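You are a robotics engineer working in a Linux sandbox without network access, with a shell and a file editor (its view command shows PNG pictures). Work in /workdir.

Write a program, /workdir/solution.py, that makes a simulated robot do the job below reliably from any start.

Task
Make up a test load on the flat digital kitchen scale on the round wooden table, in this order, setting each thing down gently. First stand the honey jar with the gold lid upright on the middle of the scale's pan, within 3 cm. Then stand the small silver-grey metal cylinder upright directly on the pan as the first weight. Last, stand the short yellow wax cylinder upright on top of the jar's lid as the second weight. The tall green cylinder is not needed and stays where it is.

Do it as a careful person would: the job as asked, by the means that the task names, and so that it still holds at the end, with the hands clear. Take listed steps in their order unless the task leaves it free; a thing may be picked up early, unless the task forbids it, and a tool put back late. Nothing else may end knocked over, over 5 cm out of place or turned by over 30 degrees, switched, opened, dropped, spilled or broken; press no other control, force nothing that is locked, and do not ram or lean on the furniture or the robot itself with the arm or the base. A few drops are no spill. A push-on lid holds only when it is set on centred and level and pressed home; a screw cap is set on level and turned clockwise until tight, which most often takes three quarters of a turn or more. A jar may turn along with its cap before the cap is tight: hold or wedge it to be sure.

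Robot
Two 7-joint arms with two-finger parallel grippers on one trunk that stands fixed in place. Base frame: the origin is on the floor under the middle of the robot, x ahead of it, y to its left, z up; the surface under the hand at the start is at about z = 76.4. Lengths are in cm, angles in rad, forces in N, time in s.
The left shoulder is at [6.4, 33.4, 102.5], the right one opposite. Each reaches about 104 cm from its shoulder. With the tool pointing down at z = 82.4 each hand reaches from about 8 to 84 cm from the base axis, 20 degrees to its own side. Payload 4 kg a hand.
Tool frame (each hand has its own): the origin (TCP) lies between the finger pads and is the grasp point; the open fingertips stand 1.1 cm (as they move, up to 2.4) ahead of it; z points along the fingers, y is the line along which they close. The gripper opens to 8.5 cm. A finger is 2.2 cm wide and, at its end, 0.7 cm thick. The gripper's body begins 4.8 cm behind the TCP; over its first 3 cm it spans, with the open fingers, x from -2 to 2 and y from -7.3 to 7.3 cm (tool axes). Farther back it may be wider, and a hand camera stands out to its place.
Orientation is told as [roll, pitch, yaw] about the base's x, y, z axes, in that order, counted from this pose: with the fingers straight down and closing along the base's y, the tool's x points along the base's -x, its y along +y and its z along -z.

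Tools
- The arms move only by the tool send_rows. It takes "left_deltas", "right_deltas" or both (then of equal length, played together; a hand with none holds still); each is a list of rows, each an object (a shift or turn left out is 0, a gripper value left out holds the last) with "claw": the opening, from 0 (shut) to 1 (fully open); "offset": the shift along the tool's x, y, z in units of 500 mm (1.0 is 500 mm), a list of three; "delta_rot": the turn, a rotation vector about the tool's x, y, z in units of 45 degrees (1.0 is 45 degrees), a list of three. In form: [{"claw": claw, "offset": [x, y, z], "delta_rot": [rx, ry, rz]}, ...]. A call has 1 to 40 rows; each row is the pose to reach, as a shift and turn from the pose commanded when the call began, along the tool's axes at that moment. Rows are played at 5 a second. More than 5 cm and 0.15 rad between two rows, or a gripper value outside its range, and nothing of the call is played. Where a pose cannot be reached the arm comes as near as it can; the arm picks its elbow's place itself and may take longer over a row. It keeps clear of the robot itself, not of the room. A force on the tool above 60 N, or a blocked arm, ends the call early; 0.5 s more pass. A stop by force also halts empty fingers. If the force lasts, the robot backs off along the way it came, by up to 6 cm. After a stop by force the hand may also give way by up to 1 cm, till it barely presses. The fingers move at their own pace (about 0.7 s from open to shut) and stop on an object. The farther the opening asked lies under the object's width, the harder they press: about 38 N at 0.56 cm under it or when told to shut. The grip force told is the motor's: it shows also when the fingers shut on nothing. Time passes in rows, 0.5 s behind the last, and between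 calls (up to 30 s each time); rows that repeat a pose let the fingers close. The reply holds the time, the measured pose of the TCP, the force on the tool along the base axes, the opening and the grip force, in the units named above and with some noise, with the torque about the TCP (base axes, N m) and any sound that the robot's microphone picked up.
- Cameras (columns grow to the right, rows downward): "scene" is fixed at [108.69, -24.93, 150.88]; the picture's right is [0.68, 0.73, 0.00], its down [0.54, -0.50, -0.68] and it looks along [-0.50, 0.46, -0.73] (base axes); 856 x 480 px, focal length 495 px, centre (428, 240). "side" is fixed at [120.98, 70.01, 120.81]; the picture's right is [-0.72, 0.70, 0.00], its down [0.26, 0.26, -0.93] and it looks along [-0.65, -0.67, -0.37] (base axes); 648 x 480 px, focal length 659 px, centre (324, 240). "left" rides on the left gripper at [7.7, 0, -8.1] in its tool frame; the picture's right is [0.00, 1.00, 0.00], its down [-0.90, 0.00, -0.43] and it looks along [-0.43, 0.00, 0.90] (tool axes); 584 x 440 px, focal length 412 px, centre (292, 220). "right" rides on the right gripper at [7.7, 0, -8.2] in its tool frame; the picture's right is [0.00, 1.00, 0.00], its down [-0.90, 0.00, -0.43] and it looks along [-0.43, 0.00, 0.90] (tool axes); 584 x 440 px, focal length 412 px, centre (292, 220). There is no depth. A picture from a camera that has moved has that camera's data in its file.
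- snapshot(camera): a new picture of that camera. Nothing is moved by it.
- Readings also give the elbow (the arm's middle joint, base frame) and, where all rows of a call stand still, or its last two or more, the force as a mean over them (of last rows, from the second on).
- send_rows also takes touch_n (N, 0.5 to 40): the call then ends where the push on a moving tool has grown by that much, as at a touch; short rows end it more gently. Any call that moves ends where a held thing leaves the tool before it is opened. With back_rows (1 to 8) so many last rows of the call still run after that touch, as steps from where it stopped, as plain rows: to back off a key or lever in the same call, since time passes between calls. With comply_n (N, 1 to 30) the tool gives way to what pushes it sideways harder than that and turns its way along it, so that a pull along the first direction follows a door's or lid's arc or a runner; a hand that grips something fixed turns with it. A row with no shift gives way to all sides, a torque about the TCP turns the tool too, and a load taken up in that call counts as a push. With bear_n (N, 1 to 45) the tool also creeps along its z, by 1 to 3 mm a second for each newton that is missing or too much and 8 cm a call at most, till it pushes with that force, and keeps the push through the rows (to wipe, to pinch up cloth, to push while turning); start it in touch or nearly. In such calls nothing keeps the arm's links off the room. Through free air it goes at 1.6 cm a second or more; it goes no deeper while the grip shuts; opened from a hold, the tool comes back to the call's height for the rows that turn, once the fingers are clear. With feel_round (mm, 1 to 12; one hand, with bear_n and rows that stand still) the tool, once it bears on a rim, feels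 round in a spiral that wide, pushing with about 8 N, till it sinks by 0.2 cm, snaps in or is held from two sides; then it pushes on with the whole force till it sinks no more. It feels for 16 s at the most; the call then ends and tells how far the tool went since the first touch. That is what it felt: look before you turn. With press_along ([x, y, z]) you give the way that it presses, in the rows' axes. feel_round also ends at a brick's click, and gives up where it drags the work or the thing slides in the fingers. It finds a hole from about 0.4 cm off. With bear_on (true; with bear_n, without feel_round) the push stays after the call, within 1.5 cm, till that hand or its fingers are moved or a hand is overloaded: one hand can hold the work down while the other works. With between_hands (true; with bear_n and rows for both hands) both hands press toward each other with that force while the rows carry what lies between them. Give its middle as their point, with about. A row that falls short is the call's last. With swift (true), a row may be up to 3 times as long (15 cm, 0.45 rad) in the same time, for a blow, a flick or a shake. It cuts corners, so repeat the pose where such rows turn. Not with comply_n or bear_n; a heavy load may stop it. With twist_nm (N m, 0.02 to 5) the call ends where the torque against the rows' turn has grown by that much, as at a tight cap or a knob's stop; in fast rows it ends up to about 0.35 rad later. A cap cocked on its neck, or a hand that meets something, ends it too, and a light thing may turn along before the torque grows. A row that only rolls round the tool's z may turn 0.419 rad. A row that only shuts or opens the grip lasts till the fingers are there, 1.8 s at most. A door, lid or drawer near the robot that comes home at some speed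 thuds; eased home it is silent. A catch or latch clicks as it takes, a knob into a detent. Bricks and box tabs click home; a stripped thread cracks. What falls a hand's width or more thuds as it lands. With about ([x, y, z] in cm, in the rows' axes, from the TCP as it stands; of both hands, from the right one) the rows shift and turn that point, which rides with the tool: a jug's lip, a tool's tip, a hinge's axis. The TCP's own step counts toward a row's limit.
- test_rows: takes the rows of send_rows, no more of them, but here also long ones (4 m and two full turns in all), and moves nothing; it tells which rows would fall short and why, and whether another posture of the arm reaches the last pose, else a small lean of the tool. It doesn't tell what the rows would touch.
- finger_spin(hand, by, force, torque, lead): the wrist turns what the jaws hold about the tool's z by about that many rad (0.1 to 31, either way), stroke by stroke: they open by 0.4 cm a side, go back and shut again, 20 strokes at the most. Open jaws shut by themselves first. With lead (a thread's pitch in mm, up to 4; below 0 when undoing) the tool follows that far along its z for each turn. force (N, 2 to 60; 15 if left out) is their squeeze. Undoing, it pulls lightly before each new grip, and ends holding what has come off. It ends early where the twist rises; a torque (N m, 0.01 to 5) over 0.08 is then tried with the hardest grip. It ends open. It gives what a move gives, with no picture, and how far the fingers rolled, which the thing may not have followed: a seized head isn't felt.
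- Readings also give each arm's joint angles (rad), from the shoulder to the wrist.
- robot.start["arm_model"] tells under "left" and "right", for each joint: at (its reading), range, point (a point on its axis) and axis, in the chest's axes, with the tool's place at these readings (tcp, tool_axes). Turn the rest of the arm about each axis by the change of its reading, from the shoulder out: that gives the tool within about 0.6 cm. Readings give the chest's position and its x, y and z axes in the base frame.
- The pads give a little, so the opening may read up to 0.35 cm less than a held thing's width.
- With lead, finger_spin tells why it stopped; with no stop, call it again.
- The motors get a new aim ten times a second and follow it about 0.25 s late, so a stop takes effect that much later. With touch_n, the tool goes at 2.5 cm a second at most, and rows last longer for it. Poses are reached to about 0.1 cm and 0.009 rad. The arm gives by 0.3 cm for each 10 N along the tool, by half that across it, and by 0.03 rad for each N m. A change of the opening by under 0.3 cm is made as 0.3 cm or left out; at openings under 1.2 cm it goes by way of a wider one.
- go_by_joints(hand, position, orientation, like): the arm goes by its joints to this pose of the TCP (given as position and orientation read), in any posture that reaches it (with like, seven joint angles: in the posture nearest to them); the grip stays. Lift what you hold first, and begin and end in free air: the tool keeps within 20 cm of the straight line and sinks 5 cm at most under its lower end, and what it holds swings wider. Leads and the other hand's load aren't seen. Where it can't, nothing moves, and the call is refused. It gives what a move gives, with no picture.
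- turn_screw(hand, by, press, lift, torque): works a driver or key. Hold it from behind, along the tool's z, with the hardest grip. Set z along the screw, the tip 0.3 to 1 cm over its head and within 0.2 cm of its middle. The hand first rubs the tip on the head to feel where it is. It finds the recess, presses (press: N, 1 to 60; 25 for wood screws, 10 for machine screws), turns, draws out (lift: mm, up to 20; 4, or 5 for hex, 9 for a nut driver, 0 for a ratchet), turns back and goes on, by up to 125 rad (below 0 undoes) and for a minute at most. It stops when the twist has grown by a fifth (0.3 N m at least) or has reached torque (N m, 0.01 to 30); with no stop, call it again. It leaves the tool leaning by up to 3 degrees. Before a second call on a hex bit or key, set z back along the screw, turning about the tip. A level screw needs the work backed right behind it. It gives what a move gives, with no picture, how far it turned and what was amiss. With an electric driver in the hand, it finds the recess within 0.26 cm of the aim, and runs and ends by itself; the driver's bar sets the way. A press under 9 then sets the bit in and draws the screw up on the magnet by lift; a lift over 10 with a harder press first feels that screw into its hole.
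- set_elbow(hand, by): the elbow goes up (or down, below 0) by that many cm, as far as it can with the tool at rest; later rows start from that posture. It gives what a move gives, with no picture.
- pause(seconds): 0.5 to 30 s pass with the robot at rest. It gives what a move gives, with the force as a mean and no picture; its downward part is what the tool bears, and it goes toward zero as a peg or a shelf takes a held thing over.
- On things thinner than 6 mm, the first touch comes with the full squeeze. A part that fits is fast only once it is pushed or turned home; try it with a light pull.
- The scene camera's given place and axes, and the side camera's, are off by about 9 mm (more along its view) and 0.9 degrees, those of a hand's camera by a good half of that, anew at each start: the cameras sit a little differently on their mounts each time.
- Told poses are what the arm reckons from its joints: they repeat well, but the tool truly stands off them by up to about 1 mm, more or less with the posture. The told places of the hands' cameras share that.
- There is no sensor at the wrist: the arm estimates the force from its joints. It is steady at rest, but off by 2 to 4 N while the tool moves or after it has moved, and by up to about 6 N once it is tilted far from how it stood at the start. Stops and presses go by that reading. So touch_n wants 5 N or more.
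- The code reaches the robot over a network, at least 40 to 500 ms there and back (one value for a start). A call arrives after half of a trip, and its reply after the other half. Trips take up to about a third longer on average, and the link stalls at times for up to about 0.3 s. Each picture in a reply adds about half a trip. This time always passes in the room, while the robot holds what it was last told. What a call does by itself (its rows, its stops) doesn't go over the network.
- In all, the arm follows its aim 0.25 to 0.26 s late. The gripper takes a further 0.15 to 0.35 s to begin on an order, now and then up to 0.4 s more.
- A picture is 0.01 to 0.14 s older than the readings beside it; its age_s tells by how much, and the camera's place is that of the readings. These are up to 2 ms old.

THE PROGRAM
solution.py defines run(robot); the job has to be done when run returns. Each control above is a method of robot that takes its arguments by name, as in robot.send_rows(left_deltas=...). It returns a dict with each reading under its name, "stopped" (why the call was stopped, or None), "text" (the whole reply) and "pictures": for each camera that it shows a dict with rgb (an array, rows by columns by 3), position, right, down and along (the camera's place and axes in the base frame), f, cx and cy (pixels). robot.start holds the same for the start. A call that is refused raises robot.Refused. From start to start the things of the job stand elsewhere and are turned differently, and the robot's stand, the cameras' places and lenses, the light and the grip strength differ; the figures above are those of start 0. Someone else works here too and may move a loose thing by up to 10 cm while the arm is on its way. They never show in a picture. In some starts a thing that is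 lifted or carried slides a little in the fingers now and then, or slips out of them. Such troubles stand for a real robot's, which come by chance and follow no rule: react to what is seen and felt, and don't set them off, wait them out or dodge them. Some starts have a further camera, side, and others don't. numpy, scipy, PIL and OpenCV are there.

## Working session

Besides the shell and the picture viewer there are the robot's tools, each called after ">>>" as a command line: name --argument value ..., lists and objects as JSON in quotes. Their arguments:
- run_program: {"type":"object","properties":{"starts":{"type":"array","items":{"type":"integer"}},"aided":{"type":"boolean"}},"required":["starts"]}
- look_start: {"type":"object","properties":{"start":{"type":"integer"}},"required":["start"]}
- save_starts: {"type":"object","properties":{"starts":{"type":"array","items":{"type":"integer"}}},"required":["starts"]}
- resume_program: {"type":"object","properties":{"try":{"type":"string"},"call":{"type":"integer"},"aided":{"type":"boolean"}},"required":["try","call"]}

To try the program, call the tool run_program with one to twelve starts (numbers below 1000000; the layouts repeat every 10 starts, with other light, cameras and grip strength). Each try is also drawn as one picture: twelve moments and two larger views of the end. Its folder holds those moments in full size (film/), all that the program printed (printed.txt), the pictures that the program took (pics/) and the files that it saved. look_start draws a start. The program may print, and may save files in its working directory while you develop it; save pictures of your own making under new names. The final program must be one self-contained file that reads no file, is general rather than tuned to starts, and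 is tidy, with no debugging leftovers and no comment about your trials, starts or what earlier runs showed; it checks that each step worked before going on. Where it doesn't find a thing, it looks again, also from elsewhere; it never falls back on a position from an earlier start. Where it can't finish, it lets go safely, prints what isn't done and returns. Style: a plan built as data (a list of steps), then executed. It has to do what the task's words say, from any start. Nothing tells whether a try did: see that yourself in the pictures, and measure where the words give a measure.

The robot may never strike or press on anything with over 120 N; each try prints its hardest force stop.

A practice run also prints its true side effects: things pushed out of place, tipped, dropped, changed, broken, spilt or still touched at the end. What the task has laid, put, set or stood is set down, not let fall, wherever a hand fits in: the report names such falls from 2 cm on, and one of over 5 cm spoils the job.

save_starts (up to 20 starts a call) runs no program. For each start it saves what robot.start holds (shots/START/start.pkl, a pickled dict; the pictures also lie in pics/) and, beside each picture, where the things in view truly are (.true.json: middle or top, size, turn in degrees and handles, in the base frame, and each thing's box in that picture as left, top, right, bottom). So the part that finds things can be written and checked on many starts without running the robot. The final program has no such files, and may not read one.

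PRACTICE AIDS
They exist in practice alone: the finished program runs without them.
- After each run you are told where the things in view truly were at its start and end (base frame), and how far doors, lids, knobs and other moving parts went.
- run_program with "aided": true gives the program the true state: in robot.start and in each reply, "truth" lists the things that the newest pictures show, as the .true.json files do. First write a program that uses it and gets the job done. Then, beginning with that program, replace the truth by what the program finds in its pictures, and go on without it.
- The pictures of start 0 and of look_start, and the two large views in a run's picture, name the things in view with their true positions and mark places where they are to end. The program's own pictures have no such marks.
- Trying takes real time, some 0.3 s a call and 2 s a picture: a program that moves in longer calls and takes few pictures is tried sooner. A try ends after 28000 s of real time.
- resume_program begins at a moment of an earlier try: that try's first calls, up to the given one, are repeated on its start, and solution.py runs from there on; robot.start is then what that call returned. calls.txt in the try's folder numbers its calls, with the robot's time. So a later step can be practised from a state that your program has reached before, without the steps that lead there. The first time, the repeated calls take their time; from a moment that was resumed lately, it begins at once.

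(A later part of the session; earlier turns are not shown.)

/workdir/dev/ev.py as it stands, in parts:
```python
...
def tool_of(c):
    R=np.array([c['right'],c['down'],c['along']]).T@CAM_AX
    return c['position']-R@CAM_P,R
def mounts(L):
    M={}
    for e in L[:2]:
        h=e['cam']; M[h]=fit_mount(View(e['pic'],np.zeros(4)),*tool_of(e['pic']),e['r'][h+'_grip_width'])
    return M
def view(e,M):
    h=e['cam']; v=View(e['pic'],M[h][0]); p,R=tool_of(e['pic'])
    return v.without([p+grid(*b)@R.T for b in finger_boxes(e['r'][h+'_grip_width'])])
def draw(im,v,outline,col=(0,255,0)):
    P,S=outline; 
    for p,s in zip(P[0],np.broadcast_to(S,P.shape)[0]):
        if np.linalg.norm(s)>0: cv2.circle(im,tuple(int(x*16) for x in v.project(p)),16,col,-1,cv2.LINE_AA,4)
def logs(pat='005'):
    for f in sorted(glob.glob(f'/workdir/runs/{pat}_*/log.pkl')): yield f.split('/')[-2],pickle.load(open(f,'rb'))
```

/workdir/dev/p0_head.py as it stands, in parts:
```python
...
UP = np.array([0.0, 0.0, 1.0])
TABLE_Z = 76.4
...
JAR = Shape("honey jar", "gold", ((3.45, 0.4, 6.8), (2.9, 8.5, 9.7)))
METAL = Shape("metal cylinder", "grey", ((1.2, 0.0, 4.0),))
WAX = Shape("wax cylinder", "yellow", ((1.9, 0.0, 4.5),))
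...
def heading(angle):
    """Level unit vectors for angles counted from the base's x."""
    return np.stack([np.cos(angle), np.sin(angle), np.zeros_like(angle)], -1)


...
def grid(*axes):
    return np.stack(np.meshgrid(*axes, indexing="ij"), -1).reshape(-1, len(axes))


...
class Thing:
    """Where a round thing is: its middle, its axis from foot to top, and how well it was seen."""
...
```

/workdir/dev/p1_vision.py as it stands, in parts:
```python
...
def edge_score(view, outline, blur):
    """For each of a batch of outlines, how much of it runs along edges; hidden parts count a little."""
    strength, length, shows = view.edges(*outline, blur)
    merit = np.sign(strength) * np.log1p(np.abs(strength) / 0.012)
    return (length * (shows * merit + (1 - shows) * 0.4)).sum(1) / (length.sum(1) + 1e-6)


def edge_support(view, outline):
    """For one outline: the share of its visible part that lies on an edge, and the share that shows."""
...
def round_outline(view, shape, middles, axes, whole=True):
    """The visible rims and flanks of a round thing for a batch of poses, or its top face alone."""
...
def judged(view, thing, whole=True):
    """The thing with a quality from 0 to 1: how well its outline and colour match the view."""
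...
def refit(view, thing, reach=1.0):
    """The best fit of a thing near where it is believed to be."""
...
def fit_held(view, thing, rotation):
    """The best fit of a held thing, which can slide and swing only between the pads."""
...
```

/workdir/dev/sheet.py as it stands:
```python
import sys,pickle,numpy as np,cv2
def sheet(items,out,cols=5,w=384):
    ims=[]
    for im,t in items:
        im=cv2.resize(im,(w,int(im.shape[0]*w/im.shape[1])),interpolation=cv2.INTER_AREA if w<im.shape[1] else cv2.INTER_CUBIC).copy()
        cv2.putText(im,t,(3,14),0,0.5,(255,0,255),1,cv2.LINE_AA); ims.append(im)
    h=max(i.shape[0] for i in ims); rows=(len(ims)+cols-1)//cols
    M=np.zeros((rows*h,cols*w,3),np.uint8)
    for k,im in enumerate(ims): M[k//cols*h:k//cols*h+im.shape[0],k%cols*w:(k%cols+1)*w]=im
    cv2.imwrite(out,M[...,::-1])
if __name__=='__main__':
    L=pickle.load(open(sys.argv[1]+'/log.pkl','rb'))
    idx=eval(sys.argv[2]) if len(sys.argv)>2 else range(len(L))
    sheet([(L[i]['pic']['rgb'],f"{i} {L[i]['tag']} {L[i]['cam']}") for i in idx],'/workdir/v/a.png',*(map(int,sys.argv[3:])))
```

View /workdir/v/a.png

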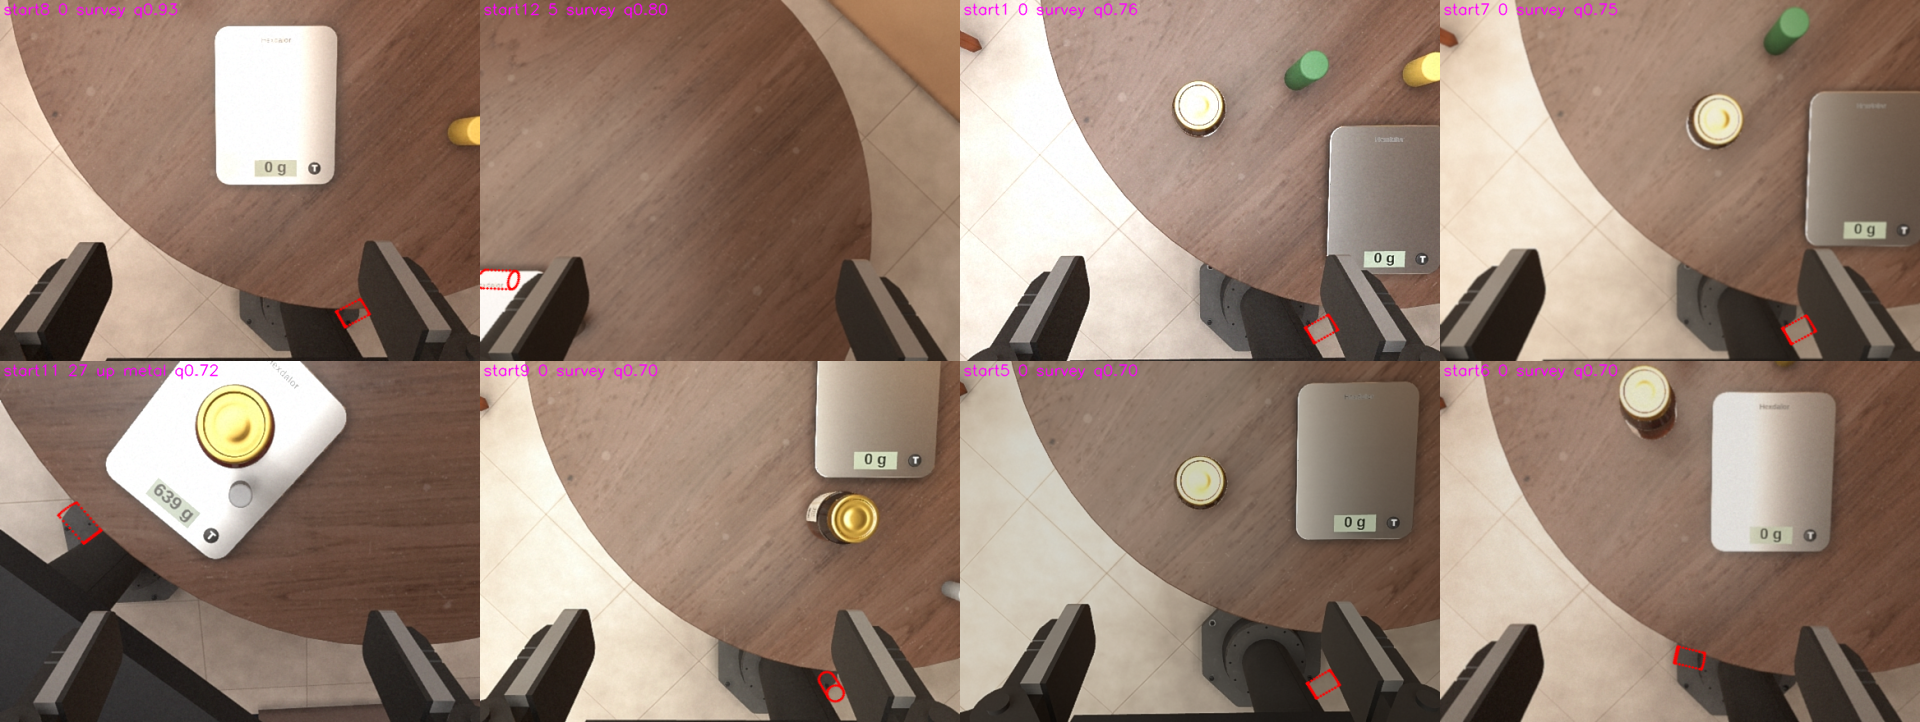

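```bash
cd /workdir/dev; cat > t13.py <<'E'
from ev import *
def table_outline(P):
    a=np.arange(120)*np.pi/60
    return np.c_[P[:,:2],np.full(len(P),TABLE_Z)][:,None]+P[:,2,None,None]*heading(a), P[:,2,None,None]*heading(a+np.pi/2)*np.pi/60
for n,L in logs():
    M=mounts(L); V=[view(L[i],M) for i in (0,1,4,5)]
    G=grid(np.arange(60,95,1.),np.arange(-20,21,1.),np.arange(44,62,1.))
    sc=sum(edge_score(v,table_outline(G),5.) for v in V); b=G[sc.argmax()]
    G=b+grid(*[np.arange(-1.2,1.3,.2)]*3); sc=sum(edge_score(v,table_outline(G),1.5) for v in V); b=G[sc.argmax()]
    print(n,b.round(1),[round(float(edge_support(v,table_outline(b[None]))[0]),2) for v in V],[(k,L[5]['known'][k].get('centre',L[5]['known'][k].get('top'))[:2]) for k in L[5]['known']])
E
time python3 t13.py; python3 - <<'E'
import pickle
s=pickle.load(open('/workdir/shots/0/start.pkl','rb'))
print(s['arm_model']['left']['range'],s['arm_model']['left']['at']); print(s['arm_model']['left'])
print([k for k in s])
E
```

```text
005_start1 [79.6 -5.  49.8] [1.0, 1.0, 1.0, 1.0] [('jar', [60.0, 22.2]), ('pan', [48.8, -5.0]), ('metal', [50.1, -17.9]), ('wax', [65.5, -9.3]), ('green', [65.0, 8.0])]
005_start10 [84.2 -0.4 49.8] [0.97, 0.51, 1.0, 0.54] [('jar', [86.6, 38.6]), ('pan', [66.8, 14.9]), ('metal', [75.5, -5.7]), ('wax', [89.1, 0.2]), ('green', [83.0, 27.9])]
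005_start11 [79.8 -5.2 50. ] [1.0, 1.0, 1.0, 1.0] [('jar', [60.0, 22.2]), ('pan', [48.8, -5.0]), ('metal', [50.1, -17.9]), ('wax', [65.5, -9.3]), ('green', [65.0, 8.0])]
005_start12 [80.  5. 50.] [0.94, 0.36, 1.0, 0.93] [('jar', [64.3, 33.3]), ('pan', [61.8, 9.5]), ('metal', [63.2, -2.4]), ('wax', [47.4, -7.2]), ('green', [78.0, 22.5])]
005_start2 [79.4  5.  49.8] [1.0, 1.0, 1.0, 1.0] [('jar', [64.3, 33.3]), ('pan', [61.8, 9.5]), ('metal', [63.2, -2.4]), ('wax', [47.4, -7.2]), ('green', [78.0, 22.5])]
005_start3 [74.  -0.2 49.6] [1.0, 1.0, 1.0, 1.0] [('jar', [94.1, 27.4]), ('pan', [74.6, 0.0]), ('metal', [72.4, -38.9]), ('wax', [66.2, -27.5]), ('green', [90.8, 13.0])]
005_start4 [79.4 -0.2 50. ] [1.0, 1.0, 1.0, 1.0] [('jar', [41.7, -10.3]), ('pan', [61.8, -17.6]), ('metal', [74.8, -26.8]), ('wax', [82.9, -20.4]), ('green', [78.0, -4.6])]
005_start5 [85.  -0.2 50. ] [0.97, 1.0, 1.0, 1.0] [('jar', [57.6, 22.2]), ('pan', [62.2, 0.0]), ('metal', [64.1, -25.5]), ('wax', [66.7, -19.6]), ('green', [78.4, 13.0])]
005_start6 [79.  -0.4 49.8] [1.0, 1.0, 1.0, 1.0] [('jar', [68.2, 25.7]), ('pan', [61.8, 8.8]), ('metal', [57.2, -25.9]), ('wax', [76.8, 7.1]), ('green', [78.0, 21.8])]
005_start7 [80.  -5.  50.2] [1.0, 0.94, 1.0, 1.0] [('jar', [57.7, 17.1]), ('pan', [53.0, -5.0]), ('metal', [45.9, -19.5]), ('wax', [78.3, -18.3]), ('green', [69.2, 8.0])]
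005_start8 [79.6  4.6 49.8] [1.0, 0.96, 1.0, 1.0] [('jar', [80.4, 46.2]), ('pan', [61.8, 16.9]), ('metal', [62.4, -17.2]), ('wax', [56.5, -10.1]), ('green', [78.0, 29.9])]
005_start9 [79.4 -0.4 50. ] [1.0, 1.0, 1.0, 1.0] [('jar', [53.6, 5.7]), ('pan', [72.0, 0.0]), ('metal', [42.9, -12.7]), ('wax', [57.0, -16.7]), ('green', [88.2, 13.0])]
[[-3.05433, 3.05433], [-2.19911, 2.19911], [-3.05433, 3.05433], [0.03491, 2.53073], [-3.05433, 3.05433], [-2.04204, 2.04204], [-3.05433, 3.05433]] [0.79046, 0.36268, 1.18647, 1.42733, -0.33528, 1.57149, -2.76984]
{'at': [0.79046, 0.36268, 1.18647, 1.42733, -0.33528, 1.57149, -2.76984], 'range': [[-3.05433, 3.05433], [-2.19911, 2.19911], [-3.05433, 3.05433], [0.03491, 2.53073], [-3.05433, 3.05433], [-2.04204, 2.04204], [-3.05433, 3.05433]], 'point': [[6.0, 33.0, -12.84], [6.38, 33.38, 0.0], [12.09, 28.52, 19.67], [17.56, 22.66, 39.13], [37.2, 29.66, 38.96], [47.07, 33.49, 38.99], [47.1, 33.48, 22.24]], 'axis': [[0.0, 0.0, -1.0], [0.7107, 0.7035, 0.0], [0.2496, -0.2521, 0.935], [-0.3433, 0.8798, 0.3289], [0.9318, 0.3629, 0.0021], [-0.3629, 0.9318, -0.0002], [0.0014, 0.0003, -1.0]], 'slides': [False, False, False, False, False, False, False], 'tcp': [47.12, 33.48, 8.04], 'tool_axes': [[-1.0, 0.0005, -0.0014], [0.0005, 1.0, 0.0003], [0.0014, 0.0003, -1.0]]}
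['stopped', 'text', 'time_s', 'left_position', 'left_orientation', 'left_wrist_force', 'left_moment', 'left_grip_width', 'left_gripper_force', 'left_joint angles', 'left_elbow', 'right_position', 'right_orientation', 'right_wrist_force', 'right_moment', 'right_grip_width', 'right_gripper_force', 'right_joint angles', 'right_elbow', 'chest position', 'chest axes', 'pictures', 'arm_model']
real	1m2.667s
user	0m56.812s
sys	0m12.056s
```

```bash
cd /workdir/dev; cat > t14.py <<'E'
from ev import *
KEY={'jar':JAR,'metal':METAL,'wax':WAX}
res={}
for n,L in logs():
    M=mounts(L)
    for i,e in enumerate(L):
        w=e['tag'].split()
        if e['cam'] not in M or w[0] not in('down','grip','lift','lower'): continue
        sh=KEY[w[1]]; t=e['known'][w[1]]; v=view(e,M); p,R=tool_of(e['pic'])
        mid=np.array(t['centre'])+[0,0,.05 if sh is JAR else 0]
        if np.linalg.norm(mid-p)>4: 
            if w[0]=='down': res.setdefault(('gone',w[1]),[]).append((0,refit(v,Thing(sh,np.array([*p[:2],TABLE_Z+sh.height/2]),UP)).quality,0,0))
            continue
        th=Thing(sh,mid,UP)
        f=refit(v,replace(th,middle=mid+[.3,.3,0])) if w[0]=='down' else fit_held(v,replace(th,middle=mid+R[:,0]*.3+R[:,2]*.3),R)
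        d=f.foot-th.foot
        res.setdefault((w[0],w[1]),[]).append((np.hypot(*d[:2]),f.quality,abs(d[2]),np.degrees(np.arccos(f.axis[2]))))
        if t['tilt']: print(n,e['tag'],t['tilt'],np.degrees(np.arccos(f.axis[2])))
for k,r in sorted(res.items()):
    r=np.array(r); print(k,len(r),'foot err',np.percentile(r[:,0],[50,90,100]).round(2),'dz',np.percentile(r[:,2],[50,90,100]).round(2),'q',np.percentile(r[:,1],[0,10,50,100]).round(2),'tilt',np.percentile(r[:,3],[50,90,100]).round(1))
E
time python3 t14.py
```

```text
005_start10 lift wax 1 5.4166227520056545
005_start11 lower metal 1 25.274015016206828
005_start2 lift metal 1 15.131884618800498
005_start2 lower metal 1 15.050106478803295
005_start2 lift wax 1 11.12013472505476
005_start2 lower wax 1 0.6217239267427481
005_start3 lower jar 5 13.602552933624507
005_start4 lift metal 1 20.409467227548422
005_start5 lower jar 1 10.007428643623653
005_start6 lift metal 1 14.064624512318781
005_start7 lower metal 1 22.042499652934296
005_start9 lower jar 1 5.186882645520513
005_start9 lift metal 1 15.723539452976437
('down', 'jar') 12 foot err [0.17 0.48 0.55] dz [0. 0. 0.] q [0.65 0.7  0.8  0.93] tilt [0. 0. 0.]
('down', 'metal') 8 foot err [0.12 0.17 0.19] dz [0. 0. 0.] q [0.9  0.91 0.98 1.  ] tilt [0. 0. 0.]
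('down', 'wax') 8 foot err [0.08 0.13 0.16] dz [0. 0. 0.] q [1. 1. 1. 1.] tilt [0. 0. 0.]
('gone', 'metal') 4 foot err [0. 0. 0.] dz [0. 0. 0.] q [0.06 0.06 0.08 0.13] tilt [0. 0. 0.]
('grip', 'jar') 12 foot err [0.18 0.83 1.8 ] dz [1.69 2.02 2.14] q [0.64 0.66 0.75 0.99] tilt [ 6.3  8.3 13.3]
('grip', 'metal') 8 foot err [1.55 1.94 1.95] dz [1.28 2.34 2.54] q [0.65 0.7  0.86 1.  ] tilt [12.8 19.2 19.9]
('grip', 'wax') 8 foot err [0.43 0.5  0.53] dz [1.95 2.36 2.42] q [0.53 0.6  0.74 0.96] tilt [ 2.1 11.1 11.4]
('lift', 'jar') 12 foot err [0.46 0.86 1.77] dz [1.83 2.04 2.08] q [0.58 0.62 0.68 0.94] tilt [ 5.3  8.6 13.3]
('lift', 'metal') 8 foot err [0.98 1.75 1.76] dz [1.12 1.45 1.45] q [0.66 0.68 0.91 1.  ] tilt [15.4 20.2 20.4]
('lift', 'wax') 7 foot err [0.42 0.53 0.57] dz [1.88 2.23 2.27] q [0.67 0.68 0.76 0.92] tilt [ 2.7 11.  11.1]
('lower', 'jar') 12 foot err [0.11 0.86 1.55] dz [1.87 2.03 2.08] q [0.66 0.73 0.79 0.92] tilt [ 6.6  9.9 13.6]
('lower', 'metal') 8 foot err [1.45 2.11 2.57] dz [1.   1.57 1.73] q [0.25 0.62 0.97 1.  ] tilt [18.2 26.1 28.2]
('lower', 'wax') 7 foot err [1.99 2.13 2.22] dz [1.14 1.31 1.48] q [0.56 0.62 0.69 0.82] tilt [1.7 5.7 9.4]
real	0m12.090s
user	0m12.151s
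sys	0m0.482s
```

```bash
cd /workdir/dev; cat > t15.py <<'E'
from ev import *
KEY={'jar':JAR,'metal':METAL,'wax':WAX}
items=[]
for n,L in logs():
    if n[4:] not in('start2','start9','start10','start7'): continue
    M=mounts(L)
    for i,e in enumerate(L):
        w=e['tag'].split()
        if e['cam'] not in M or w[0] not in('lift',): continue
        sh=KEY[w[1]]; t=e['known'][w[1]]; v=view(e,M); p,R=tool_of(e['pic'])
        mid=np.array(t['centre']); th=Thing(sh,mid,UP)
        f=fit_held(v,th,R); im=np.array(e['pic']['rgb']).copy(); im[v.clear==0]//=2
        o=round_outline(v,sh,mid[None],UP[None]); draw(im,v,o); o2=round_outline(v,sh,f.middle[None],f.axis[None]); draw(im,v,o2,(255,0,0))
        items.append((im[180:,110:474],f"{n[4:]} {edge_score(v,o,1.2)[0]:.2f} {edge_score(v,o2,1.2)[0]:.2f} q{judged(v,th).quality:.2f} {f.quality:.2f}"))
sheet(items,'/workdir/v/a.png',4,480)
E
python3 t15.py
```

```text
(no output)
```

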